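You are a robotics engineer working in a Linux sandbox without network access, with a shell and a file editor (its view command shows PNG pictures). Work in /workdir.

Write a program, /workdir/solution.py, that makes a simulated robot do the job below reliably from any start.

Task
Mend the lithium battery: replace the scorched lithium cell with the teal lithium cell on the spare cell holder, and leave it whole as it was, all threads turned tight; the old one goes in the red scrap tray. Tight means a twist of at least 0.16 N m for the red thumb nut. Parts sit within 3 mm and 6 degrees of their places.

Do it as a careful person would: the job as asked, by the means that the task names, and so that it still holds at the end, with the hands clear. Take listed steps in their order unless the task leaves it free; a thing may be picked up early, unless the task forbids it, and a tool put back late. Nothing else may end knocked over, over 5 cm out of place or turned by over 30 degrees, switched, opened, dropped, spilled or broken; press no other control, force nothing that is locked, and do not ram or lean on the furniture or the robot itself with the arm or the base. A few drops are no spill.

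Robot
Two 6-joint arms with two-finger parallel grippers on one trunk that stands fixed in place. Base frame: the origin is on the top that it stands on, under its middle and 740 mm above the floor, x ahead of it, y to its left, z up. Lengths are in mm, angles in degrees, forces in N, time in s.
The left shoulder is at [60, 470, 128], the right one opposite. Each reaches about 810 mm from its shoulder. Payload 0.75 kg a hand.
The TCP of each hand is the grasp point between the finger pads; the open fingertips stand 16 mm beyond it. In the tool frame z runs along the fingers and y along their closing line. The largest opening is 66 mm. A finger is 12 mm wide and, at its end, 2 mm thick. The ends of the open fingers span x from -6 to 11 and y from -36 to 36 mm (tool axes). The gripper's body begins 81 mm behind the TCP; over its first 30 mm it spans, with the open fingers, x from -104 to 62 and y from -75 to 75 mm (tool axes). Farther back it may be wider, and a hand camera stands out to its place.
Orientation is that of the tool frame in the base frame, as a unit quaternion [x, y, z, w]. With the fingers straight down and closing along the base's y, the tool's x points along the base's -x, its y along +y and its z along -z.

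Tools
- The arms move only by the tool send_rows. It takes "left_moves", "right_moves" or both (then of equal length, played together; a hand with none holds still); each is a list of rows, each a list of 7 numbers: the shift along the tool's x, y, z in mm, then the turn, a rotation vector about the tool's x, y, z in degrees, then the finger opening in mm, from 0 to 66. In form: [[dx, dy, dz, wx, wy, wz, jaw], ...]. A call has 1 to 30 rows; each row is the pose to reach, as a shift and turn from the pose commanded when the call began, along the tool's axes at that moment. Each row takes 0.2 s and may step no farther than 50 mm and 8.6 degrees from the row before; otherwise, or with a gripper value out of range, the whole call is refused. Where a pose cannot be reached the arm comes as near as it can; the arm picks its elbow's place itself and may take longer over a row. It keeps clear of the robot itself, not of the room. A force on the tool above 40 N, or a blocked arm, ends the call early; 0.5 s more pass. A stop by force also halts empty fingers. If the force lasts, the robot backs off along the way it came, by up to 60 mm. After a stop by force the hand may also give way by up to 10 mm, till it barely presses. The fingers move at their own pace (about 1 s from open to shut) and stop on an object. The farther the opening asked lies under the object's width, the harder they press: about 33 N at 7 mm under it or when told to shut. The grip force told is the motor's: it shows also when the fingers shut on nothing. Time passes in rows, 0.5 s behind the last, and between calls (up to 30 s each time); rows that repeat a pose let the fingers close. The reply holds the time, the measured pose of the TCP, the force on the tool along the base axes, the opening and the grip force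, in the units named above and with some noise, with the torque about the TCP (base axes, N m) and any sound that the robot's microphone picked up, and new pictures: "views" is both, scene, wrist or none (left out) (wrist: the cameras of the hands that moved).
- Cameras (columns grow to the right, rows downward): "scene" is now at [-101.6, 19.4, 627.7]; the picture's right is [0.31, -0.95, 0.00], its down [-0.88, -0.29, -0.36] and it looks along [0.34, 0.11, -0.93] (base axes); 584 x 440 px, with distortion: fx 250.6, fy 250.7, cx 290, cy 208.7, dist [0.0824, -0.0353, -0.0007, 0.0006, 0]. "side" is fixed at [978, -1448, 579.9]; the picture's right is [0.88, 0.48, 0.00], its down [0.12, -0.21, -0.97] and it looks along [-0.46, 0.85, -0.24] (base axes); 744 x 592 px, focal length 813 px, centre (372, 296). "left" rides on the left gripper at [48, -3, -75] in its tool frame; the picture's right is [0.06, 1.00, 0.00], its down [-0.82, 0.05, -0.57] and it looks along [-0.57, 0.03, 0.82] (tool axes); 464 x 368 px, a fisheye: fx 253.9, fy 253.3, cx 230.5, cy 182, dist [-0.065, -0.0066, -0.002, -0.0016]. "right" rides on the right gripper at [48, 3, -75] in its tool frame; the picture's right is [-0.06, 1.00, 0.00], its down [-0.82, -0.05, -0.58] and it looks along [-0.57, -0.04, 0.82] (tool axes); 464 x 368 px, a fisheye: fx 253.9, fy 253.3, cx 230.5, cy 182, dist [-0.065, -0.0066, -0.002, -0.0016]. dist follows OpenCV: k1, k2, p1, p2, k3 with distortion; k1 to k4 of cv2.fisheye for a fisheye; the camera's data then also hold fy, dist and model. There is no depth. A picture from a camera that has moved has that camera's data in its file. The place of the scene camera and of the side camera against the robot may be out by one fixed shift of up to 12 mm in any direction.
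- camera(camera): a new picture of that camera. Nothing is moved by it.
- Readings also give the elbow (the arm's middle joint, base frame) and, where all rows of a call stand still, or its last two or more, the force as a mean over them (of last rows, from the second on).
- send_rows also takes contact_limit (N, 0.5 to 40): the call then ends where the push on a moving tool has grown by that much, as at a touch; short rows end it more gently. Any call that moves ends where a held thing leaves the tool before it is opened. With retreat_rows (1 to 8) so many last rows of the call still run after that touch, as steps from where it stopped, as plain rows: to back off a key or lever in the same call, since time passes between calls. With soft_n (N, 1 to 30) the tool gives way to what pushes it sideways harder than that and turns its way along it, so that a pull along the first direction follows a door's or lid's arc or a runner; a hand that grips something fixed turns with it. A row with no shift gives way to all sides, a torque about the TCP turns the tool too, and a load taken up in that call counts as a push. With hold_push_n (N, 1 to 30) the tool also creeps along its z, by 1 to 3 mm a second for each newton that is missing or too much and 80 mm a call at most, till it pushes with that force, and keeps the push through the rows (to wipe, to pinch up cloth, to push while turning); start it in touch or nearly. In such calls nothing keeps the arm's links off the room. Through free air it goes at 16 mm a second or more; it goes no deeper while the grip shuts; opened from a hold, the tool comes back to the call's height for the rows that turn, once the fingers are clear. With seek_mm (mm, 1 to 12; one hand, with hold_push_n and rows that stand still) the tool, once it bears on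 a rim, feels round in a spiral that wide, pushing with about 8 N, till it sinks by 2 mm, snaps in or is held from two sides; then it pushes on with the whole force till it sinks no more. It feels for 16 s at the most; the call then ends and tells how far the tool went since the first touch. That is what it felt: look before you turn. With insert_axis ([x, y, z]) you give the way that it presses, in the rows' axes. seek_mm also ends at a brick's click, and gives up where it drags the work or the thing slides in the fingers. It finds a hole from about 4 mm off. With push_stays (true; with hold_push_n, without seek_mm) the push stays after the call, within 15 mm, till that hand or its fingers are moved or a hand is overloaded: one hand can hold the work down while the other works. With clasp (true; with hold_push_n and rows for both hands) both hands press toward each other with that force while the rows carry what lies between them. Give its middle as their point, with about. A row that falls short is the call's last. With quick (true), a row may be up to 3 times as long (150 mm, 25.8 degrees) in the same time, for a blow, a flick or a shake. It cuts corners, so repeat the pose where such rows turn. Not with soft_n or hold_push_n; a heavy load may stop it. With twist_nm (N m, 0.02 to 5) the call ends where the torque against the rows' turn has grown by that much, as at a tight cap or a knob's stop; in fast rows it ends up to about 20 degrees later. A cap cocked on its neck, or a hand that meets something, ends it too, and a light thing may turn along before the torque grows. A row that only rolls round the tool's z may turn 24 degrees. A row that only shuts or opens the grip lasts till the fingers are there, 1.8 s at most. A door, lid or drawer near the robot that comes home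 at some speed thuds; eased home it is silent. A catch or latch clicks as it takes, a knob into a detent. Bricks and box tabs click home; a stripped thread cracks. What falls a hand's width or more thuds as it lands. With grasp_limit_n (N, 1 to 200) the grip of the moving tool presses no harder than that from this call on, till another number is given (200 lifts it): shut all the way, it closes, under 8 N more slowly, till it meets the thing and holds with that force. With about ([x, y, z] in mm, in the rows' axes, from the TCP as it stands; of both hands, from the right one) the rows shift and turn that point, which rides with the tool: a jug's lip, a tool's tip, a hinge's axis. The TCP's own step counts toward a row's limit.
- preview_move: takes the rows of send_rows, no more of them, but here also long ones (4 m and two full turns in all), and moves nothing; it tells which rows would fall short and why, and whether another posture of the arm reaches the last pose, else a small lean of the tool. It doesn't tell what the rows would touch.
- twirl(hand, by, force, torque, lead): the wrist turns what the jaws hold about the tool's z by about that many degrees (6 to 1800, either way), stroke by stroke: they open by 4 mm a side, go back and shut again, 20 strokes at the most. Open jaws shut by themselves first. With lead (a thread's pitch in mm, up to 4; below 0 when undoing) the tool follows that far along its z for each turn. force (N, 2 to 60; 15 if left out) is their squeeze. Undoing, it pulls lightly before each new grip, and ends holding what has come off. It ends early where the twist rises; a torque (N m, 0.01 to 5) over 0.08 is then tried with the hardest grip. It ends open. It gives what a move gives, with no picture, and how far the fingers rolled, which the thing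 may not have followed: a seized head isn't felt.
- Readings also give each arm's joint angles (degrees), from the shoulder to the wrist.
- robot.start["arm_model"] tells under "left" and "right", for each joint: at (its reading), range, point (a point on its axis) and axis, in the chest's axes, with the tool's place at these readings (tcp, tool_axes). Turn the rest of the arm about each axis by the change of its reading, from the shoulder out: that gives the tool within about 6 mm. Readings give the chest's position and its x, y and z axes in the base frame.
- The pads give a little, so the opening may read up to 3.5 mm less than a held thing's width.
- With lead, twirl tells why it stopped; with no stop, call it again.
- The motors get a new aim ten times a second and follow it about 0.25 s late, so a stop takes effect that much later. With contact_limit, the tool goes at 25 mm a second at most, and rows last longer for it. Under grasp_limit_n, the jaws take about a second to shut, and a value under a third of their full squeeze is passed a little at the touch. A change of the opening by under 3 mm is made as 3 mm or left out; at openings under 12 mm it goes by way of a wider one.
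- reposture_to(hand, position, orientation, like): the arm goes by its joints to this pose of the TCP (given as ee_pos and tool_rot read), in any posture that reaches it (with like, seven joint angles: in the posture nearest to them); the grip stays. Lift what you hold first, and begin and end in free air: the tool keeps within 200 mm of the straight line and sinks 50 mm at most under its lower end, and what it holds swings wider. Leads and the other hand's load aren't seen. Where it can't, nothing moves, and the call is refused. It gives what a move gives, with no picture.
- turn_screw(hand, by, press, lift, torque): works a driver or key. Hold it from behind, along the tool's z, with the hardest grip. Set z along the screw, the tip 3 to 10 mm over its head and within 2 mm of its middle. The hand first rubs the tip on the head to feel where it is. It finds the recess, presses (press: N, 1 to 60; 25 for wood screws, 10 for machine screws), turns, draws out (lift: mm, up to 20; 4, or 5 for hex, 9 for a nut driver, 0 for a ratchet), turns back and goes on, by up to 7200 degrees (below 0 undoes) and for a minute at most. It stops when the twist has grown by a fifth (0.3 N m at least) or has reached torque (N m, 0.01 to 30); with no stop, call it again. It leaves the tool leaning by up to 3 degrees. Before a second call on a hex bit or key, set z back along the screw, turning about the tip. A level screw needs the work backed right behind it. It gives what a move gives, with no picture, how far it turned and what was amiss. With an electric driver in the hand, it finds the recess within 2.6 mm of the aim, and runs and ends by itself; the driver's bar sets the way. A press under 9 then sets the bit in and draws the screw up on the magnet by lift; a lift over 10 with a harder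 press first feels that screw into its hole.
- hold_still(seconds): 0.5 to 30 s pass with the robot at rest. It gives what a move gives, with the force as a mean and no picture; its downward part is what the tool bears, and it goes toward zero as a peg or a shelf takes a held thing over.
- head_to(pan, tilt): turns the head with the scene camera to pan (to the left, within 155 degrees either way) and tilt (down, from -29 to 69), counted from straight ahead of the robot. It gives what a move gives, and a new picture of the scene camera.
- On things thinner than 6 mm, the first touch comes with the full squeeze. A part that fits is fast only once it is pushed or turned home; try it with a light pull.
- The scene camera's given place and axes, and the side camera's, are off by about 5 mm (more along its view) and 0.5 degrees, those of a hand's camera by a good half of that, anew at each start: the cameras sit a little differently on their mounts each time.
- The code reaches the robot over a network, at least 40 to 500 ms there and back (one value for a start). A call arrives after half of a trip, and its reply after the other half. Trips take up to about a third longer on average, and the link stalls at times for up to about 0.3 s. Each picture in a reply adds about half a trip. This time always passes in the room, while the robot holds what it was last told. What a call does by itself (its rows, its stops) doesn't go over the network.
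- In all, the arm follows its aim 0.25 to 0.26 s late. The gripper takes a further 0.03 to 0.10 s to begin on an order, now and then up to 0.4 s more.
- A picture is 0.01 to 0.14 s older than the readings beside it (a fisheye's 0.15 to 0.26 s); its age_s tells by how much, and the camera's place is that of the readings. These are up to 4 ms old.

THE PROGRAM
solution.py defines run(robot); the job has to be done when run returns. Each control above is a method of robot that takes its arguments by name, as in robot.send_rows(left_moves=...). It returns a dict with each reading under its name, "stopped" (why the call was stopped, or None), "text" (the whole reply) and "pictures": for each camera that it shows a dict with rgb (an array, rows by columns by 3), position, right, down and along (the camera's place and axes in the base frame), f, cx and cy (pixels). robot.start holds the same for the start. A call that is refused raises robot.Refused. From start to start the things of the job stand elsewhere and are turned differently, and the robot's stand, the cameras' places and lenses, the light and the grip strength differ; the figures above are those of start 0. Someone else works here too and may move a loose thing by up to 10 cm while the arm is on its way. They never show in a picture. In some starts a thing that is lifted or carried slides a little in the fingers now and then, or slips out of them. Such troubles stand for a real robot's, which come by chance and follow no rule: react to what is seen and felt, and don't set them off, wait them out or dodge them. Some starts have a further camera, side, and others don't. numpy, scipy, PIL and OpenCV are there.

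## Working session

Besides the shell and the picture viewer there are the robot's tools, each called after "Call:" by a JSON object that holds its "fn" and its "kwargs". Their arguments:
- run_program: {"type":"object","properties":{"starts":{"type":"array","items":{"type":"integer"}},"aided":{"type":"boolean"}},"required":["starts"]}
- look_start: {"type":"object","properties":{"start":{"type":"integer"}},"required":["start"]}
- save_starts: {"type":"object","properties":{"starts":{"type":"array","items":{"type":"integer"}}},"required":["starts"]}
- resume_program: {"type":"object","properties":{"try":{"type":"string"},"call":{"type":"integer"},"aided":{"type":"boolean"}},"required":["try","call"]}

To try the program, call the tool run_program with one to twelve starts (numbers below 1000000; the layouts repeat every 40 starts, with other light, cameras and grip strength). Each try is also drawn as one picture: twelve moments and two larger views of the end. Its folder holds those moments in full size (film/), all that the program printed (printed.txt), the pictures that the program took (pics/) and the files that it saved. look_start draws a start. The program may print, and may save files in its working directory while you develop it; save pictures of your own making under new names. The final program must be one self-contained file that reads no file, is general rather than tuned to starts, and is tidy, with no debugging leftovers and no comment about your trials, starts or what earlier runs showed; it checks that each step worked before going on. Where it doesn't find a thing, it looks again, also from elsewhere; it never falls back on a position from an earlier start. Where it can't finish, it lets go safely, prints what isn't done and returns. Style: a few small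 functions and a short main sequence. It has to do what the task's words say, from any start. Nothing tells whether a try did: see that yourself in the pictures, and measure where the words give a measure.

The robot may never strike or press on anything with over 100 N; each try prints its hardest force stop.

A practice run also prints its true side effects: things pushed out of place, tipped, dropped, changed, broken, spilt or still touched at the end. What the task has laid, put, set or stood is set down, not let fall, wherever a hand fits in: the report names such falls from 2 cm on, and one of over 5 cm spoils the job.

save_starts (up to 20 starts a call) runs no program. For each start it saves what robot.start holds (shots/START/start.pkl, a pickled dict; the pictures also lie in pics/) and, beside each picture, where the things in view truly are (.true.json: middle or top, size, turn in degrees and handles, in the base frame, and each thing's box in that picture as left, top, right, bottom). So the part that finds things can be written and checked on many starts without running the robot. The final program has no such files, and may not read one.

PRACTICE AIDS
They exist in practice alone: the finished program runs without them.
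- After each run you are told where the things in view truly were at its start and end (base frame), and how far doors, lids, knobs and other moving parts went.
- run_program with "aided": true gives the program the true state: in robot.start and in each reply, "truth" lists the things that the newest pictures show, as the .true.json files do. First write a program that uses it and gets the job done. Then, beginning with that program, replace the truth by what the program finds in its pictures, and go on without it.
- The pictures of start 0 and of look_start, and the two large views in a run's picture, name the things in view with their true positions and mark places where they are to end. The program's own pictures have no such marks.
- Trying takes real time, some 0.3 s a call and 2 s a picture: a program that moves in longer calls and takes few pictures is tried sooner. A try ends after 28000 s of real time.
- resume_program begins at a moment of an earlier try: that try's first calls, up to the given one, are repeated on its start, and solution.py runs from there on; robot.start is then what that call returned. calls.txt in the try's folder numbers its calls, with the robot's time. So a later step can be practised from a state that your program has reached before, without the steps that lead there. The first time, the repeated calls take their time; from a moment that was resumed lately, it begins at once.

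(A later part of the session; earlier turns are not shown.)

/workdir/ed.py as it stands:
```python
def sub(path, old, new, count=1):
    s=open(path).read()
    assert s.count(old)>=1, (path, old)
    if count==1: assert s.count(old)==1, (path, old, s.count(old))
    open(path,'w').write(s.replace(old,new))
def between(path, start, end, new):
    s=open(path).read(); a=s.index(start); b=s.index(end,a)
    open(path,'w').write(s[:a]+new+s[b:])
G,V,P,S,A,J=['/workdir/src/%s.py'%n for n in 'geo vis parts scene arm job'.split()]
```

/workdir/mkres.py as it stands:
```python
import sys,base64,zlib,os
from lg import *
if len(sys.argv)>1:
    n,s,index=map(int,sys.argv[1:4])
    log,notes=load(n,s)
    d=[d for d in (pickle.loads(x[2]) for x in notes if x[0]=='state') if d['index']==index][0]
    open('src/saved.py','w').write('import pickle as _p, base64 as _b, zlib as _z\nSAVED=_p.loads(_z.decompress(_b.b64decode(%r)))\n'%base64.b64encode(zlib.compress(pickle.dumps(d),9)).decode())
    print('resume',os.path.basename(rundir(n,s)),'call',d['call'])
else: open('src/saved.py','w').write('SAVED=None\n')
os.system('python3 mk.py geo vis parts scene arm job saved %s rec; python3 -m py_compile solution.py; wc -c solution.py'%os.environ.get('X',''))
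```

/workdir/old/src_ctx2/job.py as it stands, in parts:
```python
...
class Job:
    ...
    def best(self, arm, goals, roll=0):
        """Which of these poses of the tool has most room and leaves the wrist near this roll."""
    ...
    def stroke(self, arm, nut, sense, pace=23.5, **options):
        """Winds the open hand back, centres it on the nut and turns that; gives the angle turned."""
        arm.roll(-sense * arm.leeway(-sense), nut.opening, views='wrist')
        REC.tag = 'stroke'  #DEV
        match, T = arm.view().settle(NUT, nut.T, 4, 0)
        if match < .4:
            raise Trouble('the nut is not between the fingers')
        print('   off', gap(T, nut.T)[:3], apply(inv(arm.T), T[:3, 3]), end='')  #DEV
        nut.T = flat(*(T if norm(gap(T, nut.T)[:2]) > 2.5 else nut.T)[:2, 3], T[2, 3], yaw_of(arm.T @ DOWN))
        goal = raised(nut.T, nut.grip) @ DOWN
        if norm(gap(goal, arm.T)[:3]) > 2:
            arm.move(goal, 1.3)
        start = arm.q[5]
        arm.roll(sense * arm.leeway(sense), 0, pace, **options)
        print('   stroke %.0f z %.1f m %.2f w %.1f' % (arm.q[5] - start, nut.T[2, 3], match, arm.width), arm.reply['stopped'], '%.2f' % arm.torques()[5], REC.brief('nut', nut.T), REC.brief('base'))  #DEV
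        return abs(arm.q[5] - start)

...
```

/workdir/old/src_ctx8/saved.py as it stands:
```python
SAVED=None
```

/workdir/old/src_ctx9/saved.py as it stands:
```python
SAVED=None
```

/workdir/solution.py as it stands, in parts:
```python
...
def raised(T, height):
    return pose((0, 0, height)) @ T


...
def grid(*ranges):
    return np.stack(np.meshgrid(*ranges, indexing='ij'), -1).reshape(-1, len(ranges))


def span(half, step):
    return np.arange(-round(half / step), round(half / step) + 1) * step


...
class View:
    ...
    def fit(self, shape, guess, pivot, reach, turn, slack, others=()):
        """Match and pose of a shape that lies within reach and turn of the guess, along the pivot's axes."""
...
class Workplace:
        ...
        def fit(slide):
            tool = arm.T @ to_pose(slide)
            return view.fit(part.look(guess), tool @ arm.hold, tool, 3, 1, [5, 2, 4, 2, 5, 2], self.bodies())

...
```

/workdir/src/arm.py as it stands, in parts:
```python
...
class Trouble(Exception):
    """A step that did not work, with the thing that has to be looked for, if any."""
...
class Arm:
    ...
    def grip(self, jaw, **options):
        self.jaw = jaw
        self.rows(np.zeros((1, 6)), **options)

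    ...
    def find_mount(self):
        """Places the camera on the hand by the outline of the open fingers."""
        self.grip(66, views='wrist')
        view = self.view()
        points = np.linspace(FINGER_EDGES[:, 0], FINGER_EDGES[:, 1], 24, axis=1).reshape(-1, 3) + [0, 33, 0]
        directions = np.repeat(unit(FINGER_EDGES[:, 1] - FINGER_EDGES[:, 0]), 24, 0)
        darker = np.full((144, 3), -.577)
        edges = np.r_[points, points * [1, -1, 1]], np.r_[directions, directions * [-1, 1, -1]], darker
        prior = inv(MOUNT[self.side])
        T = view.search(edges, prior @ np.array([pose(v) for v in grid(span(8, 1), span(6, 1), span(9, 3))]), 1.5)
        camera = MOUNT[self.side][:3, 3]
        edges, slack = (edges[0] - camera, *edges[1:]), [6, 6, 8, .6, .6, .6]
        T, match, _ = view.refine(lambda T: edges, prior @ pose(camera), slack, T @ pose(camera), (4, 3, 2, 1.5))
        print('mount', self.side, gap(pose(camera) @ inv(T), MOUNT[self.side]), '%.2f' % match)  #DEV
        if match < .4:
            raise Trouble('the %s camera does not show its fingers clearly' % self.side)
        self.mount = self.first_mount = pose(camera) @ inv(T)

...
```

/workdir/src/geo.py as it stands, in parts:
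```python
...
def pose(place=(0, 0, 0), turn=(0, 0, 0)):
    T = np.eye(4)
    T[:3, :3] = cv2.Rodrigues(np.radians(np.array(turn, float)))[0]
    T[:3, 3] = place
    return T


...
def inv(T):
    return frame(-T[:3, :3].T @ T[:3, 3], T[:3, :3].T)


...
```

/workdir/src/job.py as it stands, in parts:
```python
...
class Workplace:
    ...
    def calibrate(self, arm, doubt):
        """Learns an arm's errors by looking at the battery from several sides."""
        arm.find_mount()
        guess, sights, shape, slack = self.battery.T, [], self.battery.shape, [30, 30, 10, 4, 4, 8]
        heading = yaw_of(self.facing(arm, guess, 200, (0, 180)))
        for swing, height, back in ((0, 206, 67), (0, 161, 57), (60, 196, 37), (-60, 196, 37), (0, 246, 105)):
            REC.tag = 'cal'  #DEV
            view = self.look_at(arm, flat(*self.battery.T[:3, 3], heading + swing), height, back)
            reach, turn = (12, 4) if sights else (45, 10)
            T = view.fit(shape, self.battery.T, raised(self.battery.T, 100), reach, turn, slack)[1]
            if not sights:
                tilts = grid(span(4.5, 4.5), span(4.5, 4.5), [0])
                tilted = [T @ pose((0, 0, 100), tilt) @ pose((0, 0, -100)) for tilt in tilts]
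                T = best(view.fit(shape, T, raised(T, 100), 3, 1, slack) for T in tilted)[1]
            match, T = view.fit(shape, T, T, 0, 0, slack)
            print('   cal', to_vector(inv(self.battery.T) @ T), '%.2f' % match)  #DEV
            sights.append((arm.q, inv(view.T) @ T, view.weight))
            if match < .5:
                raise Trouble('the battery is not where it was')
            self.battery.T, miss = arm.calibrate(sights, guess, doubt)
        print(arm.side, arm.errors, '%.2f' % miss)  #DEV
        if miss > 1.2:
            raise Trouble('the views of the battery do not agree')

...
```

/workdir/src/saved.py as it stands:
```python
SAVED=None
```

```bash
cd /workdir && python3 - <<'E'
from ed import *
sub(A,'''        """Places the camera on the hand by the outline of the open fingers."""
        self.grip(66, views='wrist')
        view = self.view()
''','''        """Match and pose of the camera on the hand, by the outline of the open fingers."""
        view = self.view()
''')
sub(A,'''        if match < .4:
            raise Trouble('the %s camera does not show its fingers clearly' % self.side)
        self.mount = self.first_mount = pose(camera) @ inv(T)
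''','''        return match, pose(camera) @ inv(T)
''')
sub(J,'''        arm.find_mount()
        guess, sights''','''        arm.grip(66)
        mount = arm.find_mount()
        guess, sights''')
sub(J,'''            reach, turn = (12, 4) if sights else (45, 10)
''','''            if not sights:
                arm.mount = arm.first_mount = best([mount, arm.find_mount()])[1]
                view = arm.view()
            reach, turn = (12, 4) if sights else (45, 10)
''')
E
sed -n '/def calibrate/,/def prepare/p' src/job.py
```

```text
    def calibrate(self, arm, doubt):
        """Learns an arm's errors by looking at the battery from several sides."""
        arm.grip(66)
        mount = arm.find_mount()
        guess, sights, shape, slack = self.battery.T, [], self.battery.shape, [30, 30, 10, 4, 4, 8]
        heading = yaw_of(self.facing(arm, guess, 200, (0, 180)))
        for swing, height, back in ((0, 206, 67), (0, 161, 57), (60, 196, 37), (-60, 196, 37), (0, 246, 105)):
            REC.tag = 'cal'  #DEV
            view = self.look_at(arm, flat(*self.battery.T[:3, 3], heading + swing), height, back)
            if not sights:
                arm.mount = arm.first_mount = best([mount, arm.find_mount()])[1]
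                view = arm.view()
            reach, turn = (12, 4) if sights else (45, 10)
            T = view.fit(shape, self.battery.T, raised(self.battery.T, 100), reach, turn, slack)[1]
            if not sights:
                tilts = grid(span(4.5, 4.5), span(4.5, 4.5), [0])
                tilted = [T @ pose((0, 0, 100), tilt) @ pose((0, 0, -100)) for tilt in tilts]
                T = best(view.fit(shape, T, raised(T, 100), 3, 1, slack) for T in tilted)[1]
            match, T = view.fit(shape, T, T, 0, 0, slack)
            print('   cal', to_vector(inv(self.battery.T) @ T), '%.2f' % match)  #DEV
            sights.append((arm.q, inv(view.T) @ T, view.weight))
            if match < .5:
                raise Trouble('the battery is not where it was')
            self.battery.T, miss = arm.calibrate(sights, guess, doubt)
        print(arm.side, arm.errors, '%.2f' % miss)  #DEV
        if miss > 1.2:
            raise Trouble('the views of the battery do not agree')

    def prepare(self):
```

```bash
cd /workdir && python3 - <<'E'
from ed import *
sub(J,'''        arm.grip(66)
        mount = arm.find_mount()
        guess, sights, shape, slack = self.battery.T, [], self.battery.shape, [30, 30, 10, 4, 4, 8]
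''','''        def fit(T, reach, turn):
            return view.fit(self.battery.shape, T, raised(T, 100), reach, turn, slack)

        arm.grip(66, views='wrist')
        mount, guess, sights, slack = arm.find_mount(), self.battery.T, [], [30, 30, 10, 4, 4, 8]
''')
sub(J,'''            if not sights:
                arm.mount = arm.first_mount = best([mount, arm.find_mount()])[1]
                view = arm.view()
            reach, turn = (12, 4) if sights else (45, 10)
            T = view.fit(shape, self.battery.T, raised(self.battery.T, 100), reach, turn, slack)[1]
            if not sights:
                tilts = grid(span(4.5, 4.5), span(4.5, 4.5), [0])
                tilted = [T @ pose((0, 0, 100), tilt) @ pose((0, 0, -100)) for tilt in tilts]
                T = best(view.fit(shape, T, raised(T, 100), 3, 1, slack) for T in tilted)[1]
            match, T = view.fit(shape, T, T, 0, 0, slack)
''','''            if sights:
                T = fit(self.battery.T, 12, 4)[1]
            else:
                arm.mount = arm.first_mount = best([mount, arm.find_mount()])[1]
                view, tilts = arm.view(), grid(span(4.5, 4.5), span(4.5, 4.5), [0])
                T = fit(self.battery.T, 45, 10)[1]
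                T = best(fit(T @ pose((0, 0, 100), tilt) @ pose((0, 0, -100)), 3, 1) for tilt in tilts)[1]
            match, T = view.fit(self.battery.shape, T, T, 0, 0, slack)
''')
E
python3 mkres.py && python3 -m py_compile solution.py
```

```text
75252 solution.py
```

Call:
{"fn": "run_program", "kwargs": {"starts": [1107,1082,1085,1086,1087,1088,1089,1090,1091,1092,1095,1096]}}

```text
start 1107: the program ran to its end; ended at 1093 s after 472 calls; force stops 0; side effects: none; picture: runs/063_start1107/film.png
truly, at the start (base frame, mm): battery base middle [159.0, 13.0, 52.0], turned -118.0 degrees; teal lithium cell middle [174.0, 41.0, 41.0], turned -118.0 degrees; teal lithium cell middle [164.0, 23.0, 41.0], turned -118.0 degrees; teal lithium cell middle [202.0, -209.0, 37.0], turned -94.0 degrees; teal lithium cell middle [144.0, -15.0, 41.0], turned -118.0 degrees; grey battery hood middle [159.0, 13.0, 78.0], turned -118.0 degrees; red thumb nut middle [187.0, 66.0, 102.0], turned -118.0 degrees; red thumb nut middle [131.0, -40.0, 102.0], turned -118.0 degrees; scorched lithium cell middle [154.0, 4.0, 41.0], turned -118.0 degrees; red scrap tray top [195.0, 320.0, 4.0], turned -89.0 degrees; battery leaflet middle [357.0, -77.0, 133.0], turned -92.0 degrees; yellow polishing cloth middle [373.0, 410.0, 18.0], its own corners [[447.0, 390.0, 1.0], [462.0, 474.0, 7.0], [289.0, 388.0, 1.0], [364.0, 285.0, 1.0]], 29% lying open; red scrap tray middle [195.0, 320.0, 14.0], turned -89.0 degrees; spare cell holder middle [202.0, -209.0, 11.0], turned -94.0 degrees
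truly, at the end (base frame, mm): battery base middle [152.0, 21.0, 52.0], turned -123.0 degrees; teal lithium cell middle [169.0, 47.0, 41.0], turned -123.0 degrees; teal lithium cell middle [157.0, 29.0, 41.0], turned -123.0 degrees; teal lithium cell middle [146.0, 12.0, 41.0], turned -127.0 degrees; teal lithium cell middle [134.0, -6.0, 41.0], turned -123.0 degrees; grey battery hood middle [151.0, 21.0, 78.0], turned -123.0 degrees; red thumb nut middle [185.0, 71.0, 102.0], turned -77.0 degrees; red thumb nut middle [119.0, -29.0, 102.0], turned -35.0 degrees; scorched lithium cell middle [190.0, 324.0, 13.0], turned -180.0 degrees; red scrap tray top [195.0, 320.0, 4.0], turned -89.0 degrees; red scrap tray middle [195.0, 320.0, 14.0], turned -89.0 degrees; yellow polishing cloth middle [373.0, 410.0, 18.0], its own corners [[447.0, 390.0, 1.0], [462.0, 474.0, 7.0], [289.0, 388.0, 1.0], [364.0, 285.0, 1.0]], 29% lying open; spare cell holder middle [202.0, -209.0, 11.0], turned -94.0 degrees; battery leaflet middle [357.0, -77.0, 133.0], turned -92.0 degrees
The battery is mended.

start 1082: the program ran to its end; ended at 1229 s after 457 calls; force stops 0; side effects: none; picture: runs/063_start1082/film.png
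truly, at the start (base frame, mm): battery base middle [164.0, 17.0, 52.0], turned -137.0 degrees; teal lithium cell middle [187.0, 38.0, 41.0], turned -137.0 degrees; teal lithium cell middle [172.0, 24.0, 41.0], turned -137.0 degrees; teal lithium cell middle [229.0, -263.0, 37.0], turned -94.0 degrees; teal lithium cell middle [141.0, -5.0, 41.0], turned -137.0 degrees; grey battery hood middle [164.0, 17.0, 78.0], turned -137.0 degrees; red thumb nut middle [208.0, 58.0, 102.0], turned -137.0 degrees; red thumb nut middle [120.0, -24.0, 102.0], turned -137.0 degrees; scorched lithium cell middle [156.0, 10.0, 41.0], turned -137.0 degrees; red scrap tray top [194.0, 197.0, 4.0], turned -93.0 degrees; battery leaflet middle [393.0, -133.0, 133.0], turned -93.0 degrees; yellow polishing cloth middle [373.0, 310.0, 18.0], its own corners [[447.0, 290.0, 1.0], [462.0, 374.0, 7.0], [289.0, 287.0, 1.0], [364.0, 184.0, 1.0]], 29% lying open; red scrap tray middle [194.0, 197.0, 14.0], turned -93.0 degrees; spare cell holder middle [229.0, -263.0, 11.0], turned -94.0 degrees
truly, at the end (base frame, mm): battery base middle [162.0, 24.0, 52.0], turned -136.0 degrees; teal lithium cell middle [185.0, 46.0, 41.0], turned -136.0 degrees; teal lithium cell middle [170.0, 31.0, 41.0], turned -136.0 degrees; teal lithium cell middle [155.0, 17.0, 41.0], turned 128.0 degrees; teal lithium cell middle [140.0, 2.0, 41.0], turned -136.0 degrees; grey battery hood middle [163.0, 25.0, 78.0], turned -136.0 degrees; red thumb nut middle [206.0, 66.0, 102.0], turned 156.0 degrees; red thumb nut middle [119.0, -17.0, 102.0], turned -16.0 degrees; scorched lithium cell middle [202.0, 196.0, 13.0], turned 117.0 degrees; red scrap tray top [194.0, 197.0, 4.0], turned -93.0 degrees; spare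 cell holder middle [229.0, -263.0, 11.0], turned -94.0 degrees; yellow polishing cloth middle [373.0, 310.0, 18.0], its own corners [[447.0, 290.0, 1.0], [462.0, 374.0, 7.0], [289.0, 287.0, 1.0], [364.0, 184.0, 1.0]], 29% lying open; red scrap tray middle [194.0, 197.0, 14.0], turned -93.0 degrees; battery leaflet middle [393.0, -133.0, 133.0], turned -93.0 degrees
The battery is mended.

start 1085: the program ran to its end; ended at 1135 s after 498 calls; force stops 0; side effects: none; picture: runs/063_start1085/film.png
truly, at the start (base frame, mm): battery base middle [270.0, 138.0, 52.0], turned -74.0 degrees; teal lithium cell middle [262.0, 168.0, 41.0], turned -74.0 degrees; teal lithium cell middle [267.0, 148.0, 41.0], turned -74.0 degrees; teal lithium cell middle [337.0, -74.0, 33.0], turned -15.0 degrees; teal lithium cell middle [279.0, 108.0, 41.0], turned -74.0 degrees; grey battery hood middle [270.0, 138.0, 78.0], turned -74.0 degrees; red thumb nut middle [254.0, 196.0, 102.0], turned -74.0 degrees; red thumb nut middle [286.0, 80.0, 102.0], turned -74.0 degrees; scorched lithium cell middle [273.0, 128.0, 41.0], turned -74.0 degrees; red scrap tray top [249.0, 348.0, 4.0], turned -78.0 degrees; red scrap tray middle [249.0, 348.0, 14.0], turned -78.0 degrees; spare cell holder middle [280.0, -140.0, 11.0], turned -106.0 degrees; yellow polishing cloth middle [423.0, 460.0, 18.0], its own corners [[497.0, 440.0, 1.0], [512.0, 524.0, 7.0], [339.0, 437.0, 1.0], [414.0, 334.0, 1.0]], 29% lying open
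truly, at the end (base frame, mm): battery base middle [258.0, 148.0, 52.0], turned -75.0 degrees; teal lithium cell middle [250.0, 179.0, 41.0], turned -75.0 degrees; teal lithium cell middle [255.0, 159.0, 41.0], turned -76.0 degrees; teal lithium cell middle [261.0, 138.0, 41.0], turned -109.0 degrees; teal lithium cell middle [266.0, 118.0, 41.0], turned -75.0 degrees; grey battery hood middle [259.0, 149.0, 78.0], turned -75.0 degrees; red thumb nut middle [243.0, 206.0, 102.0], turned -92.0 degrees; red thumb nut middle [274.0, 90.0, 102.0], turned 175.0 degrees; scorched lithium cell middle [248.0, 350.0, 13.0], turned 132.0 degrees; red scrap tray top [249.0, 348.0, 4.0], turned -78.0 degrees; red scrap tray middle [249.0, 348.0, 14.0], turned -78.0 degrees; yellow polishing cloth middle [423.0, 460.0, 18.0], its own corners [[497.0, 440.0, 1.0], [512.0, 524.0, 7.0], [339.0, 437.0, 1.0], [414.0, 334.0, 1.0]], 29% lying open; spare cell holder middle [280.0, -140.0, 11.0], turned -106.0 degrees
The battery is mended.

start 1086: the program ran to its end; ended at 1203 s after 493 calls; force stops 0; side effects: none; picture: runs/063_start1086/film.png
truly, at the start (base frame, mm): battery base middle [201.0, 75.0, 52.0], turned -65.0 degrees; teal lithium cell middle [188.0, 104.0, 41.0], turned -65.0 degrees; teal lithium cell middle [197.0, 85.0, 41.0], turned -65.0 degrees; teal lithium cell middle [218.0, -169.0, 33.0], turned 142.0 degrees; teal lithium cell middle [215.0, 47.0, 41.0], turned -65.0 degrees; grey battery hood middle [201.0, 75.0, 78.0], turned -65.0 degrees; red thumb nut middle [176.0, 129.0, 102.0], turned -65.0 degrees; red thumb nut middle [227.0, 21.0, 102.0], turned -65.0 degrees; scorched lithium cell middle [206.0, 66.0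, 41.0], turned -65.0 degrees; red scrap tray top [210.0, 366.0, 4.0], turned -94.0 degrees; yellow polishing cloth middle [373.0, 460.0, 18.0], its own corners [[447.0, 440.0, 1.0], [462.0, 524.0, 7.0], [289.0, 437.0, 1.0], [364.0, 334.0, 1.0]], 29% lying open; red scrap tray middle [210.0, 366.0, 14.0], turned -94.0 degrees; battery leaflet middle [411.0, 28.0, 133.0], turned -87.0 degrees
truly, at the end (base frame, mm): battery base middle [199.0, 83.0, 52.0], turned -70.0 degrees; teal lithium cell middle [188.0, 113.0, 41.0], turned -70.0 degrees; teal lithium cell middle [195.0, 93.0, 41.0], turned -70.0 degrees; teal lithium cell middle [202.0, 73.0, 41.0], turned 160.0 degrees; teal lithium cell middle [209.0, 53.0, 41.0], turned -70.0 degrees; grey battery hood middle [199.0, 83.0, 78.0], turned -70.0 degrees; red thumb nut middle [178.0, 139.0, 102.0], turned -78.0 degrees; red thumb nut middle [219.0, 26.0, 102.0], turned 89.0 degrees; scorched lithium cell middle [208.0, 371.0, 13.0], turned -170.0 degrees; red scrap tray top [210.0, 366.0, 4.0], turned -94.0 degrees; red scrap tray middle [210.0, 366.0, 14.0], turned -94.0 degrees; yellow polishing cloth middle [373.0, 460.0, 18.0], its own corners [[447.0, 440.0, 1.0], [462.0, 524.0, 7.0], [289.0, 437.0, 1.0], [364.0, 334.0, 1.0]], 29% lying open; spare cell holder middle [225.0, -77.0, 11.0], turned -93.0 degrees
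The battery is mended.

start 1087: the program ran to its end; ended at 1155 s after 466 calls; force stops 0; side effects: none; picture: runs/063_start1087/film.png
truly, at the start (base frame, mm): battery base middle [184.0, 52.0, 52.0], turned -125.0 degrees; teal lithium cell middle [202.0, 78.0, 41.0], turned -125.0 degrees; teal lithium cell middle [190.0, 61.0, 41.0], turned -125.0 degrees; teal lithium cell middle [252.0, -259.0, 37.0], turned -100.0 degrees; teal lithium cell middle [166.0, 27.0, 41.0], turned -125.0 degrees; grey battery hood middle [184.0, 52.0, 78.0], turned -125.0 degrees; red thumb nut middle [218.0, 102.0, 102.0], turned -125.0 degrees; red thumb nut middle [150.0, 3.0, 102.0], turned -125.0 degrees; scorched lithium cell middle [178.0, 44.0, 41.0], turned -125.0 degrees; red scrap tray top [240.0, 270.0, 4.0], turned -90.0 degrees; battery leaflet middle [432.0, 8.0, 133.0], turned -85.0 degrees; spare cell holder middle [252.0, -259.0, 11.0], turned -100.0 degrees; red scrap tray middle [240.0, 270.0, 14.0], turned -90.0 degrees; yellow polishing cloth middle [423.0, 360.0, 18.0], its own corners [[497.0, 340.0, 1.0], [512.0, 424.0, 7.0], [339.0, 337.0, 1.0], [414.0, 234.0, 1.0]], 29% lying open
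truly, at the end (base frame, mm): battery base middle [186.0, 60.0, 52.0], turned -126.0 degrees; teal lithium cell middle [204.0, 86.0, 41.0], turned -126.0 degrees; teal lithium cell middle [192.0, 69.0, 41.0], turned -126.0 degrees; teal lithium cell middle [180.0, 51.0, 41.0], turned -99.0 degrees; teal lithium cell middle [167.0, 35.0, 41.0], turned -126.0 degrees; grey battery hood middle [186.0, 60.0, 78.0], turned -126.0 degrees; red thumb nut middle [221.0, 109.0, 102.0], turned 179.0 degrees; red thumb nut middle [151.0, 12.0, 102.0], turned -166.0 degrees; scorched lithium cell middle [245.0, 270.0, 13.0], turned 152.0 degrees; red scrap tray top [240.0, 270.0, 4.0], turned -90.0 degrees; spare cell holder middle [252.0, -260.0, 11.0], turned -100.0 degrees; red scrap tray middle [240.0, 270.0, 14.0], turned -90.0 degrees; yellow polishing cloth middle [423.0, 360.0, 18.0], its own corners [[497.0, 340.0, 1.0], [512.0, 424.0, 7.0], [339.0, 337.0, 1.0], [414.0, 234.0, 1.0]], 29% lying open
The battery is mended.

start 1088: the program ran to its end; ended at 1322 s after 472 calls; force stops 0; side effects: none; picture: runs/063_start1088/film.png
truly, at the start (base frame, mm): battery base middle [229.0, 29.0, 52.0], turned -49.0 degrees; teal lithium cell middle [209.0, 52.0, 41.0], turned -49.0 degrees; teal lithium cell middle [223.0, 37.0, 41.0], turned -49.0 degrees; teal lithium cell middle [162.0, -230.0, 33.0], turned -143.0 degrees; teal lithium cell middle [250.0, 5.0, 41.0], turned -49.0 degrees; grey battery hood middle [229.0, 29.0, 78.0], turned -49.0 degrees; red thumb nut middle [190.0, 74.0, 102.0], turned -49.0 degrees; red thumb nut middle [269.0, -16.0, 102.0], turned -49.0 degrees; scorched lithium cell middle [236.0, 21.0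, 41.0], turned -49.0 degrees; red scrap tray top [195.0, 208.0, 4.0], turned -92.0 degrees; battery leaflet middle [453.0, -51.0, 133.0], turned -89.0 degrees; red scrap tray middle [195.0, 208.0, 14.0], turned -92.0 degrees; spare cell holder middle [225.0, -255.0, 11.0], turned -115.0 degrees; yellow polishing cloth middle [373.0, 310.0, 18.0], its own corners [[447.0, 290.0, 1.0], [462.0, 374.0, 7.0], [289.0, 288.0, 1.0], [364.0, 185.0, 1.0]], 29% lying open
truly, at the end (base frame, mm): battery base middle [223.0, 29.0, 52.0], turned -56.0 degrees; teal lithium cell middle [205.0, 55.0, 41.0], turned -56.0 degrees; teal lithium cell middle [217.0, 38.0, 41.0], turned -56.0 degrees; teal lithium cell middle [228.0, 21.0, 41.0], turned -81.0 degrees; teal lithium cell middle [240.0, 3.0, 41.0], turned -56.0 degrees; grey battery hood middle [223.0, 30.0, 78.0], turned -56.0 degrees; red thumb nut middle [189.0, 79.0, 102.0], turned -112.0 degrees; red thumb nut middle [256.0, -21.0, 102.0], turned 152.0 degrees; scorched lithium cell middle [199.0, 216.0, 13.0], turned 117.0 degrees; red scrap tray top [195.0, 208.0, 4.0], turned -92.0 degrees; spare cell holder middle [225.0, -255.0, 11.0], turned -115.0 degrees; yellow polishing cloth middle [373.0, 310.0, 18.0], its own corners [[447.0, 290.0, 1.0], [462.0, 374.0, 7.0], [289.0, 288.0, 1.0], [364.0, 185.0, 1.0]], 29% lying open; red scrap tray middle [195.0, 208.0, 14.0], turned -92.0 degrees
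The battery is mended.

start 1089: the program ran to its end; ended at 898 s after 340 calls; force stops 0; side effects: none; picture: runs/063_start1089/film.png
truly, at the start (base frame, mm): battery base middle [257.0, 90.0, 52.0], turned -43.0 degrees; teal lithium cell middle [234.0, 111.0, 41.0], turned -43.0 degrees; teal lithium cell middle [250.0, 97.0, 41.0], turned -43.0 degrees; teal lithium cell middle [211.0, -175.0, 33.0], turned 108.0 degrees; teal lithium cell middle [280.0, 68.0, 41.0], turned -43.0 degrees; grey battery hood middle [257.0, 89.0, 78.0], turned -43.0 degrees; red thumb nut middle [214.0, 130.0, 102.0], turned -43.0 degrees; red thumb nut middle [301.0, 49.0, 102.0], turned -43.0 degrees; scorched lithium cell middle [265.0, 82.0, 41.0], turned -43.0 degrees; red scrap tray top [271.0, 272.0, 4.0], turned -88.0 degrees; red scrap tray middle [271.0, 272.0, 14.0], turned -88.0 degrees; yellow polishing cloth middle [423.0, 410.0, 18.0], its own corners [[497.0, 390.0, 1.0], [512.0, 474.0, 7.0], [339.0, 387.0, 1.0], [414.0, 284.0, 1.0]], 29% lying open; battery leaflet middle [473.0, 42.0, 133.0], turned -94.0 degrees; spare cell holder middle [264.0, -125.0, 11.0], turned -92.0 degrees
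truly, at the end (base frame, mm): battery base middle [258.0, 90.0, 52.0], turned -43.0 degrees; teal lithium cell middle [235.0, 111.0, 41.0], turned -43.0 degrees; teal lithium cell middle [250.0, 97.0, 41.0], turned -43.0 degrees; teal lithium cell middle [266.0, 83.0, 41.0], turned 127.0 degrees; teal lithium cell middle [281.0, 69.0, 41.0], turned -43.0 degrees; orange cell spacer middle [38.0, 88.0, 7.0], turned -20.0 degrees; blue contact board middle [142.0, 0.0, 9.0], turned -81.0 degrees; grey battery hood middle [144.0, 217.0, 18.0], turned -101.0 degrees; red thumb nut middle [71.0, 195.0, 7.0], turned 170.0 degrees; red thumb nut middle [13.0, 206.0, 7.0], turned 172.0 degrees; scorched lithium cell middle [270.0, 227.0, 13.0], turned -73.0 degrees; red scrap tray top [270.0, 272.0, 4.0], turned -88.0 degrees; red scrap tray middle [270.0, 272.0, 14.0], turned -88.0 degrees; yellow polishing cloth middle [423.0, 410.0, 18.0], its own corners [[497.0, 390.0, 1.0], [512.0, 474.0, 7.0], [339.0, 387.0, 1.0], [414.0, 284.0, 1.0]], 29% lying open; spare cell holder middle [264.0, -125.0, 11.0], turned -92.0 degrees
Trouble: the spacer is not where it was
Trouble: the spacer is out of reach
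Trouble: the spacer is out of reach
Trouble: the left hand does not get to [ 66.  79. 150.]
Trouble: the left hand does not get to [ 65.  79. 150.]
Not done: fit the spacer, fit the board, fit the hood, fasten the nut, fasten the nut

start 1090: the program ran to its end; ended at 1160 s after 487 calls; force stops 0; side effects: none; picture: runs/063_start1090/film.png
truly, at the start (base frame, mm): battery base middle [240.0, -50.0, 52.0], turned -57.0 degrees; teal lithium cell middle [223.0, -24.0, 41.0], turned -57.0 degrees; teal lithium cell middle [235.0, -42.0, 41.0], turned -57.0 degrees; teal lithium cell middle [223.0, -314.0, 9.0], turned 178.0 degrees; teal lithium cell middle [258.0, -77.0, 41.0], turned -57.0 degrees; grey battery hood middle [240.0, -50.0, 78.0], turned -57.0 degrees; red thumb nut middle [207.0, 0.0, 102.0], turned -57.0 degrees; red thumb nut middle [273.0, -101.0, 102.0], turned -57.0 degrees; scorched lithium cell middle [246.0, -59.0, 41.0], turned -57.0 degrees; red scrap tray top [191.0, 199.0, 4.0], turned -109.0 degrees; battery leaflet middle [445.0, -133.0, 133.0], turned -93.0 degrees; spare cell holder middle [220.0, -241.0, 11.0], turned -91.0 degrees; red scrap tray middle [191.0, 199.0, 14.0], turned -109.0 degrees; yellow polishing cloth middle [373.0, 310.0, 18.0], its own corners [[447.0, 290.0, 1.0], [462.0, 374.0, 7.0], [289.0, 288.0, 1.0], [364.0, 185.0, 1.0]], 29% lying open
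truly, at the end (base frame, mm): battery base middle [233.0, -49.0, 52.0], turned -61.0 degrees; teal lithium cell middle [218.0, -22.0, 41.0], turned -61.0 degrees; teal lithium cell middle [228.0, -40.0, 41.0], turned -61.0 degrees; teal lithium cell middle [238.0, -58.0, 41.0], turned 69.0 degrees; teal lithium cell middle [248.0, -77.0, 41.0], turned -61.0 degrees; grey battery hood middle [233.0, -49.0, 78.0], turned -61.0 degrees; red thumb nut middle [204.0, 3.0, 102.0], turned -14.0 degrees; red thumb nut middle [262.0, -102.0, 102.0], turned -122.0 degrees; scorched lithium cell middle [188.0, 206.0, 13.0], turned 160.0 degrees; red scrap tray top [191.0, 199.0, 4.0], turned -109.0 degrees; yellow polishing cloth middle [373.0, 310.0, 18.0], its own corners [[447.0, 290.0, 1.0], [462.0, 374.0, 7.0], [289.0, 288.0, 1.0], [364.0, 185.0, 1.0]], 29% lying open; spare cell holder middle [220.0, -241.0, 11.0], turned -91.0 degrees; red scrap tray middle [191.0, 199.0, 14.0], turned -109.0 degrees; battery leaflet middle [445.0, -133.0, 133.0], turned -93.0 degrees
The battery is mended.

start 1091: the program ran to its end; ended at 1094 s after 460 calls; force stops 0; side effects: none; picture: runs/063_start1091/film.png
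truly, at the start (base frame, mm): battery base middle [177.0, 66.0, 52.0], turned -143.0 degrees; teal lithium cell middle [203.0, 84.0, 41.0], turned -143.0 degrees; teal lithium cell middle [186.0, 72.0, 41.0], turned -143.0 degrees; teal lithium cell middle [207.0, -78.0, 33.0], turned 175.0 degrees; teal lithium cell middle [152.0, 47.0, 41.0], turned -143.0 degrees; grey battery hood middle [177.0, 66.0, 78.0], turned -143.0 degrees; red thumb nut middle [225.0, 102.0, 102.0], turned -143.0 degrees; red thumb nut middle [129.0, 30.0, 102.0], turned -143.0 degrees; scorched lithium cell middle [169.0, 59.0, 41.0], turned -143.0 degrees; red scrap tray top [274.0, 335.0, 4.0], turned -104.0 degrees; red scrap tray middle [274.0, 335.0, 14.0], turned -104.0 degrees; yellow polishing cloth middle [423.0, 460.0, 18.0], its own corners [[497.0, 440.0, 1.0], [512.0, 524.0, 7.0], [339.0, 437.0, 1.0], [414.0, 334.0, 1.0]], 29% lying open; spare cell holder middle [259.0, -151.0, 11.0], turned -86.0 degrees; battery leaflet middle [410.0, 25.0, 133.0], turned -87.0 degrees
truly, at the end (base frame, mm): battery base middle [175.0, 78.0, 52.0], turned -144.0 degrees; teal lithium cell middle [201.0, 96.0, 41.0], turned -144.0 degrees; teal lithium cell middle [184.0, 84.0, 41.0], turned -144.0 degrees; teal lithium cell middle [166.0, 72.0, 41.0], turned 103.0 degrees; teal lithium cell middle [150.0, 60.0, 41.0], turned -144.0 degrees; grey battery hood middle [175.0, 79.0, 78.0], turned -144.0 degrees; red thumb nut middle [224.0, 113.0, 102.0], turned 110.0 degrees; red thumb nut middle [127.0, 43.0, 102.0], turned 111.0 degrees; scorched lithium cell middle [279.0, 343.0, 13.0], turned 152.0 degrees; red scrap tray top [274.0, 335.0, 4.0], turned -104.0 degrees; red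 scrap tray middle [274.0, 335.0, 14.0], turned -104.0 degrees; yellow polishing cloth middle [423.0, 460.0, 18.0], its own corners [[497.0, 440.0, 1.0], [512.0, 524.0, 7.0], [339.0, 437.0, 1.0], [414.0, 334.0, 1.0]], 29% lying open; spare cell holder middle [259.0, -151.0, 11.0], turned -86.0 degrees
The battery is mended.

start 1092: the program ran to its end; ended at 1103 s after 482 calls; force stops 0; side effects: none; picture: runs/063_start1092/film.png
truly, at the start (base frame, mm): battery base middle [140.0, 20.0, 52.0], turned 111.0 degrees; teal lithium cell middle [151.0, -9.0, 41.0], turned 111.0 degrees; teal lithium cell middle [144.0, 11.0, 41.0], turned 111.0 degrees; teal lithium cell middle [-29.0, 221.0, 37.0], turned 78.0 degrees; teal lithium cell middle [128.0, 50.0, 41.0], turned 111.0 degrees; grey battery hood middle [140.0, 20.0, 78.0], turned 111.0 degrees; red thumb nut middle [162.0, -36.0, 102.0], turned 111.0 degrees; red thumb nut middle [118.0, 76.0, 102.0], turned 111.0 degrees; scorched lithium cell middle [136.0, 30.0, 41.0], turned 111.0 degrees; red scrap tray top [8.0, -194.0, 4.0], turned 102.0 degrees; red scrap tray middle [8.0, -194.0, 14.0], turned 102.0 degrees
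truly, at the end (base frame, mm): battery base middle [140.0, 28.0, 52.0], turned 110.0 degrees; teal lithium cell middle [151.0, -1.0, 41.0], turned 110.0 degrees; teal lithium cell middle [144.0, 18.0, 41.0], turned 110.0 degrees; teal lithium cell middle [136.0, 39.0, 41.0], turned 98.0 degrees; teal lithium cell middle [129.0, 58.0, 41.0], turned 110.0 degrees; grey battery hood middle [140.0, 29.0, 78.0], turned 110.0 degrees; red thumb nut middle [160.0, -28.0, 102.0], turned 88.0 degrees; red thumb nut middle [120.0, 85.0, 102.0], turned 37.0 degrees; scorched lithium cell middle [7.0, -197.0, 13.0], turned 117.0 degrees; red scrap tray top [8.0, -194.0, 4.0], turned 102.0 degrees; spare cell holder middle [-29.0, 222.0, 11.0], turned 78.0 degrees; red scrap tray middle [8.0, -194.0, 14.0], turned 102.0 degrees
The battery is mended.

start 1095: the program ran to its end; ended at 1194 s after 472 calls; force stops 0; side effects: none; picture: runs/063_start1095/film.png
truly, at the start (base frame, mm): battery base middle [170.0, 43.0, 52.0], turned -111.0 degrees; teal lithium cell middle [182.0, 72.0, 41.0], turned -111.0 degrees; teal lithium cell middle [174.0, 53.0, 41.0], turned -111.0 degrees; teal lithium cell middle [221.0, -124.0, 33.0], turned -146.0 degrees; teal lithium cell middle [159.0, 13.0, 41.0], turned -111.0 degrees; grey battery hood middle [170.0, 43.0, 78.0], turned -111.0 degrees; red thumb nut middle [192.0, 99.0, 102.0], turned -111.0 degrees; red thumb nut middle [149.0, -13.0, 102.0], turned -111.0 degrees; scorched lithium cell middle [167.0, 33.0, 41.0], turned -111.0 degrees; red scrap tray top [193.0, 309.0, 4.0], turned -90.0 degrees; yellow polishing cloth middle [373.0, 410.0, 18.0], its own corners [[447.0, 390.0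, 1.0], [462.0, 474.0, 7.0], [289.0, 387.0, 1.0], [364.0, 284.0, 1.0]], 29% lying open; red scrap tray middle [193.0, 309.0, 14.0], turned -90.0 degrees; spare cell holder middle [203.0, -192.0, 11.0], turned -95.0 degrees
truly, at the end (base frame, mm): battery base middle [169.0, 40.0, 52.0], turned -109.0 degrees; teal lithium cell middle [179.0, 70.0, 41.0], turned -109.0 degrees; teal lithium cell middle [173.0, 50.0, 41.0], turned -109.0 degrees; teal lithium cell middle [165.0, 31.0, 41.0], turned -175.0 degrees; teal lithium cell middle [159.0, 10.0, 41.0], turned -109.0 degrees; grey battery hood middle [170.0, 40.0, 78.0], turned -109.0 degrees; red thumb nut middle [189.0, 97.0, 102.0], turned -122.0 degrees; red thumb nut middle [149.0, -16.0, 102.0], turned -141.0 degrees; scorched lithium cell middle [194.0, 314.0, 13.0], turned 164.0 degrees; red scrap tray top [193.0, 309.0, 4.0], turned -90.0 degrees; red scrap tray middle [193.0, 309.0, 14.0], turned -90.0 degrees; yellow polishing cloth middle [373.0, 410.0, 18.0], its own corners [[447.0, 390.0, 1.0], [462.0, 474.0, 7.0], [289.0, 387.0, 1.0], [364.0, 284.0, 1.0]], 29% lying open; spare cell holder middle [203.0, -192.0, 11.0], turned -95.0 degrees; battery leaflet middle [380.0, 45.0, 133.0], turned -94.0 degrees
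The battery is mended.

start 1096: the program ran to its end; ended at 1363 s after 529 calls; force stops 0; side effects: none; picture: runs/063_start1096/film.png
truly, at the start (base frame, mm): battery base middle [192.0, 38.0, 52.0], turned -41.0 degrees; teal lithium cell middle [168.0, 59.0, 41.0], turned -41.0 degrees; teal lithium cell middle [184.0, 45.0, 41.0], turned -41.0 degrees; teal lithium cell middle [286.0, -208.0, 37.0], turned -107.0 degrees; teal lithium cell middle [216.0, 17.0, 41.0], turned -41.0 degrees; grey battery hood middle [192.0, 38.0, 78.0], turned -41.0 degrees; red thumb nut middle [147.0, 77.0, 102.0], turned -41.0 degrees; red thumb nut middle [237.0, -2.0, 102.0], turned -41.0 degrees; scorched lithium cell middle [200.0, 31.0, 41.0], turned -41.0 degrees; red scrap tray top [263.0, 237.0, 4.0], turned -78.0 degrees; battery leaflet middle [505.0, -60.0, 133.0], turned -87.0 degrees; yellow polishing cloth middle [423.0, 360.0, 18.0], its own corners [[497.0, 340.0, 1.0], [512.0, 424.0, 7.0], [339.0, 337.0, 1.0], [414.0, 234.0, 1.0]], 29% lying open; red scrap tray middle [263.0, 237.0, 14.0], turned -78.0 degrees; spare cell holder middle [286.0, -208.0, 11.0], turned -107.0 degrees
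truly, at the end (base frame, mm): battery base middle [186.0, 35.0, 52.0], turned -52.0 degrees; teal lithium cell middle [166.0, 60.0, 41.0], turned -52.0 degrees; teal lithium cell middle [179.0, 43.0, 41.0], turned -52.0 degrees; teal lithium cell middle [192.0, 27.0, 41.0], turned -38.0 degrees; teal lithium cell middle [205.0, 10.0, 41.0], turned -52.0 degrees; grey battery hood middle [186.0, 35.0, 77.0], turned -52.0 degrees; red thumb nut middle [148.0, 82.0, 102.0], turned 171.0 degrees; red thumb nut middle [223.0, -12.0, 102.0], turned 55.0 degrees; scorched lithium cell middle [270.0, 243.0, 13.0], turned 13.0 degrees; red scrap tray top [263.0, 238.0, 4.0], turned -78.0 degrees; red scrap tray middle [263.0, 238.0, 14.0], turned -78.0 degrees; yellow polishing cloth middle [423.0, 360.0, 18.0], its own corners [[497.0, 340.0, 1.0], [512.0, 424.0, 7.0], [339.0, 337.0, 1.0], [414.0, 234.0, 1.0]], 29% lying open; spare cell holder middle [286.0, -208.0, 11.0], turned -107.0 degrees
Trouble: the hood is not where it was
The battery is mended.
```

```bash
cd /workdir; ls; wc -l src/*.py; cat runs/063_start1089/debug.txt | tail -80
```

```text
__pycache__
bs.py
calfing2.py
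ctx.sh
dims.py
ed.py
jobs11.pkl
leaf.py
leaft.py
lg.py
mk.py
mkres.py
mnt.py
mont.py
off.py
old
pics
runs
sc.py
shots
show.py
showtruth.py
solution.py
spotsim.py
src
start0
stats.py
t1.py
t10.py
t11.py
t2.py
t3.py
t30.py
t31.py
t32.py
t33.py
t34.py
t4.py
t40.py
t41.py
t42.py
t43.py
t44.py
t45.py
t5.py
t50.py
t51.py
t52.py
t53.py
t54.py
t6.py
t60.py
t61.py
t62.py
t63.py
t7.py
t8.py
t9.py
t_aside.py
t_aside2.py
t_spot.py
t_vis.py
tr.py
trav.py
trav2.py
trav3.py
trav4.py
trav5.py
v
   290 src/arm.py
    39 src/base0.py
    28 src/bundle.py
    45 src/cam.py
    11 src/exp10.py
    33 src/exp11.py
    45 src/exp12.py
    19 src/exp13.py
    16 src/exp14.py
    37 src/exp15.py
    22 src/exp16.py
    18 src/exp17.py
    24 src/exp18.py
    28 src/exp2.py
    33 src/exp3.py
    12 src/exp4.py
    16 src/exp5.py
    26 src/exp6.py
    18 src/exp7.py
    21 src/exp8.py
    23 src/exp9.py
    20 src/fit0.py
    80 src/fit1.py
    90 src/geo.py
   669 src/job.py
    25 src/kin0.py
    18 src/parts.py
    86 src/rec.py
     1 src/saved.py
    91 src/scene.py
   205 src/vis.py
  2089 total
greens [ 1.3 -0.3  1.2  1.3] 0.56
== 7 put it into the tray call 202 t=588
   sight scorched cell 25 battery [ 0.3  0.3  0.  -0. ] 0.76
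   sight scorched cell 5 battery [-0.2 -0.3 -0.  -0.1] 0.84
   hold scorched cell [-0.1  0.8 -0.9  0.7 -0.9  0. ] z 55.7 0.58 16.7 px 2.4 
   sight tray 30 tray [-0.  -0.6  0.6  0.2] 0.94
   tray 0.0
   scrap rate 55 -7.8
   scrap rate 46 0.2
   scrap rate 37 20.6
   hold scorched cell [-1.5 -1.  -0.8 -0.8  0.8  0. ] z 56.5 0.98 16.7 px 2.7 
   sight tray 30 tray [-0.5  0.3 -0.1 -0.2] 0.92
   tray 0.08408408408408409
== 8 fit the spare cell call 233 t=660
   sight spare cell 25 spare cell [ 1.8  1.2 -0.  -0. ] 0.68
   sight spare cell 5 spare cell [ 1.2  0.6  0.  -0. ] 0.45
   hold spare cell [-0.2 -0.1  0.3 -0.5  0.9 -0. ] z 53.4 0.61 16.7 px 3.8 
   spot spare cell right [232 -60   0] 40 28.775198 16.4
   hold spare cell [ 0.2 -0.2 -0.2 -0.2 -0.   0. ] z 53.6 0.80 16.7 px 0.5 
   sight spare cell 8 spare cell [ 0.8 -1.4 -0.3  0. ] 0.62
   sight spare cell 25 spare cell [-1.7 -2.  -0.3  0. ] 0.50
   sight spare cell 5 spare cell [ 0.1 -0.2 -1.2  0. ] 0.46
   hold spare cell [ 0.3 -1.4 -1.9  0.3  0.5  0. ] z 57.9 0.66 16.7 px 4.9 
   sight battery 25 battery [-0.8  0.3  0.  -0.1] 0.83
   sight battery 6 battery [-0.  -0.3 -0.   0.1] 0.90
   hold spare cell [ 0.2  0.4  0.1  0.4 -0.2  0. ] z 57.8 0.89 16.7 px 0.7 
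   gate 73 [0.1 0.4] [-0.5 -0.1 -0. ] at 66.2 
   gate 24 [-0.2 -0.1] [ 0.2 -1.6  0.2] at 15.0 
   gate 16 [ 0.2 -1.6] [ 0.4 -1.6  0.2] at 8.6 
   hold spare cell [ 0.1  0.5  0.4  0.3 -0.   0. ] z 57.5 0.72 16.7 px 0.6 
   sight spare cell 6 battery [ 0.6  0.  -0.   0. ] 0.87
   seat spare cell [ 0.1 -0.1 -0.3  0.  -0.   0. ] 0.75 
== 9 fit the spacer call 291 t=774
   sight spacer 25 spacer [-1.1  0.6  0.7 -0.1] 0.96
   sight spacer 5 spacer [-0.  0.  0.  0.] 0.00
Trouble: the spacer is not where it was
   at call 297 t=785
scene spacer [(0.93, array([40., 84.,  0.]))]
   confirm spacer [(0.93, 0.94, array([42.3, 88. , -0.5])), (0.3, 0.93, array([42.3, 88. , -0.5]))] 
   sight spacer 25 spacer [-0.2 -0.4  0.   0. ] 0.95
   lean 15 -19.987598 69.82081220190928
   lean -15 -22.4 62.338621396722836
   lean 32 -22.4 32.0782932715741
   lean -32 -19.987598 38.22198854239658
   sight spacer 25 spacer [ 0.8 -0.4 -0.  -0. ] 0.98
   lean 15 -28.0 69.77503752627094
   lean -15 -16.8 62.292846721084494
   lean 32 -60.0 32.032518595935755
   lean -32 -22.4 38.17621386675824
Trouble: the spacer is out of reach
   at call 311 t=817
   sight spacer 25 spacer [-0.9  0.1  0.1 -0. ] 0.92
   lean 15 -19.987598 69.84376064059263
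   lean -15 -25.587599 62.36156983540619
   lean 32 -25.587599 32.101241710257455
   lean -32 -19.987598 38.24493698107994
   sight spacer 25 spacer [ 0.9 -0.  -0.5  0.1] 0.99
   lean 15 -28.0 69.32919450886676
   lean -15 -16.8 61.84700370368032
   lean 32 -60.0 31.586675578531587
   lean -32 -22.4 37.73037084935407
Trouble: the spacer is out of reach
   at call 322 t=845
   sight spacer 25 spacer [-0.8  0.2  0.6 -0. ] 0.93
   lean 15 -19.987598 69.94483920375983
   lean -15 -25.587599 62.462648398573386
   lean 32 -22.4 32.20232027342465
   lean -32 -19.987598 38.34601554424713
   STOP None ["left hand out of reach, approached as far as the arm can: row 17 (row 17: the arm would meet the robot's body; short by 1.0 mm and 5.0 degrees)"]
Trouble: the left hand does not get to [ 66.  79. 150.]
   at call 330 t=868
   sight spacer 25 spacer [-0.2 -0.1 -0.  -0. ] 0.93
   lean 15 -19.987598 69.9004345828805
   lean -15 -25.587599 62.41824377769405
   lean 32 -25.587599 32.15791565254531
   lean -32 -19.987598 38.3016109233678
   STOP None ["left hand out of reach, approached as far as the arm can: row 17 (row 17: the arm would meet the robot's body; short by 2.0 mm and 5.0 degrees)"]
Trouble: the left hand does not get to [ 65.  79. 150.]
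   at call 338 t=890
Not done: fit the spacer, fit the board, fit the hood, fasten the nut, fasten the nut
```

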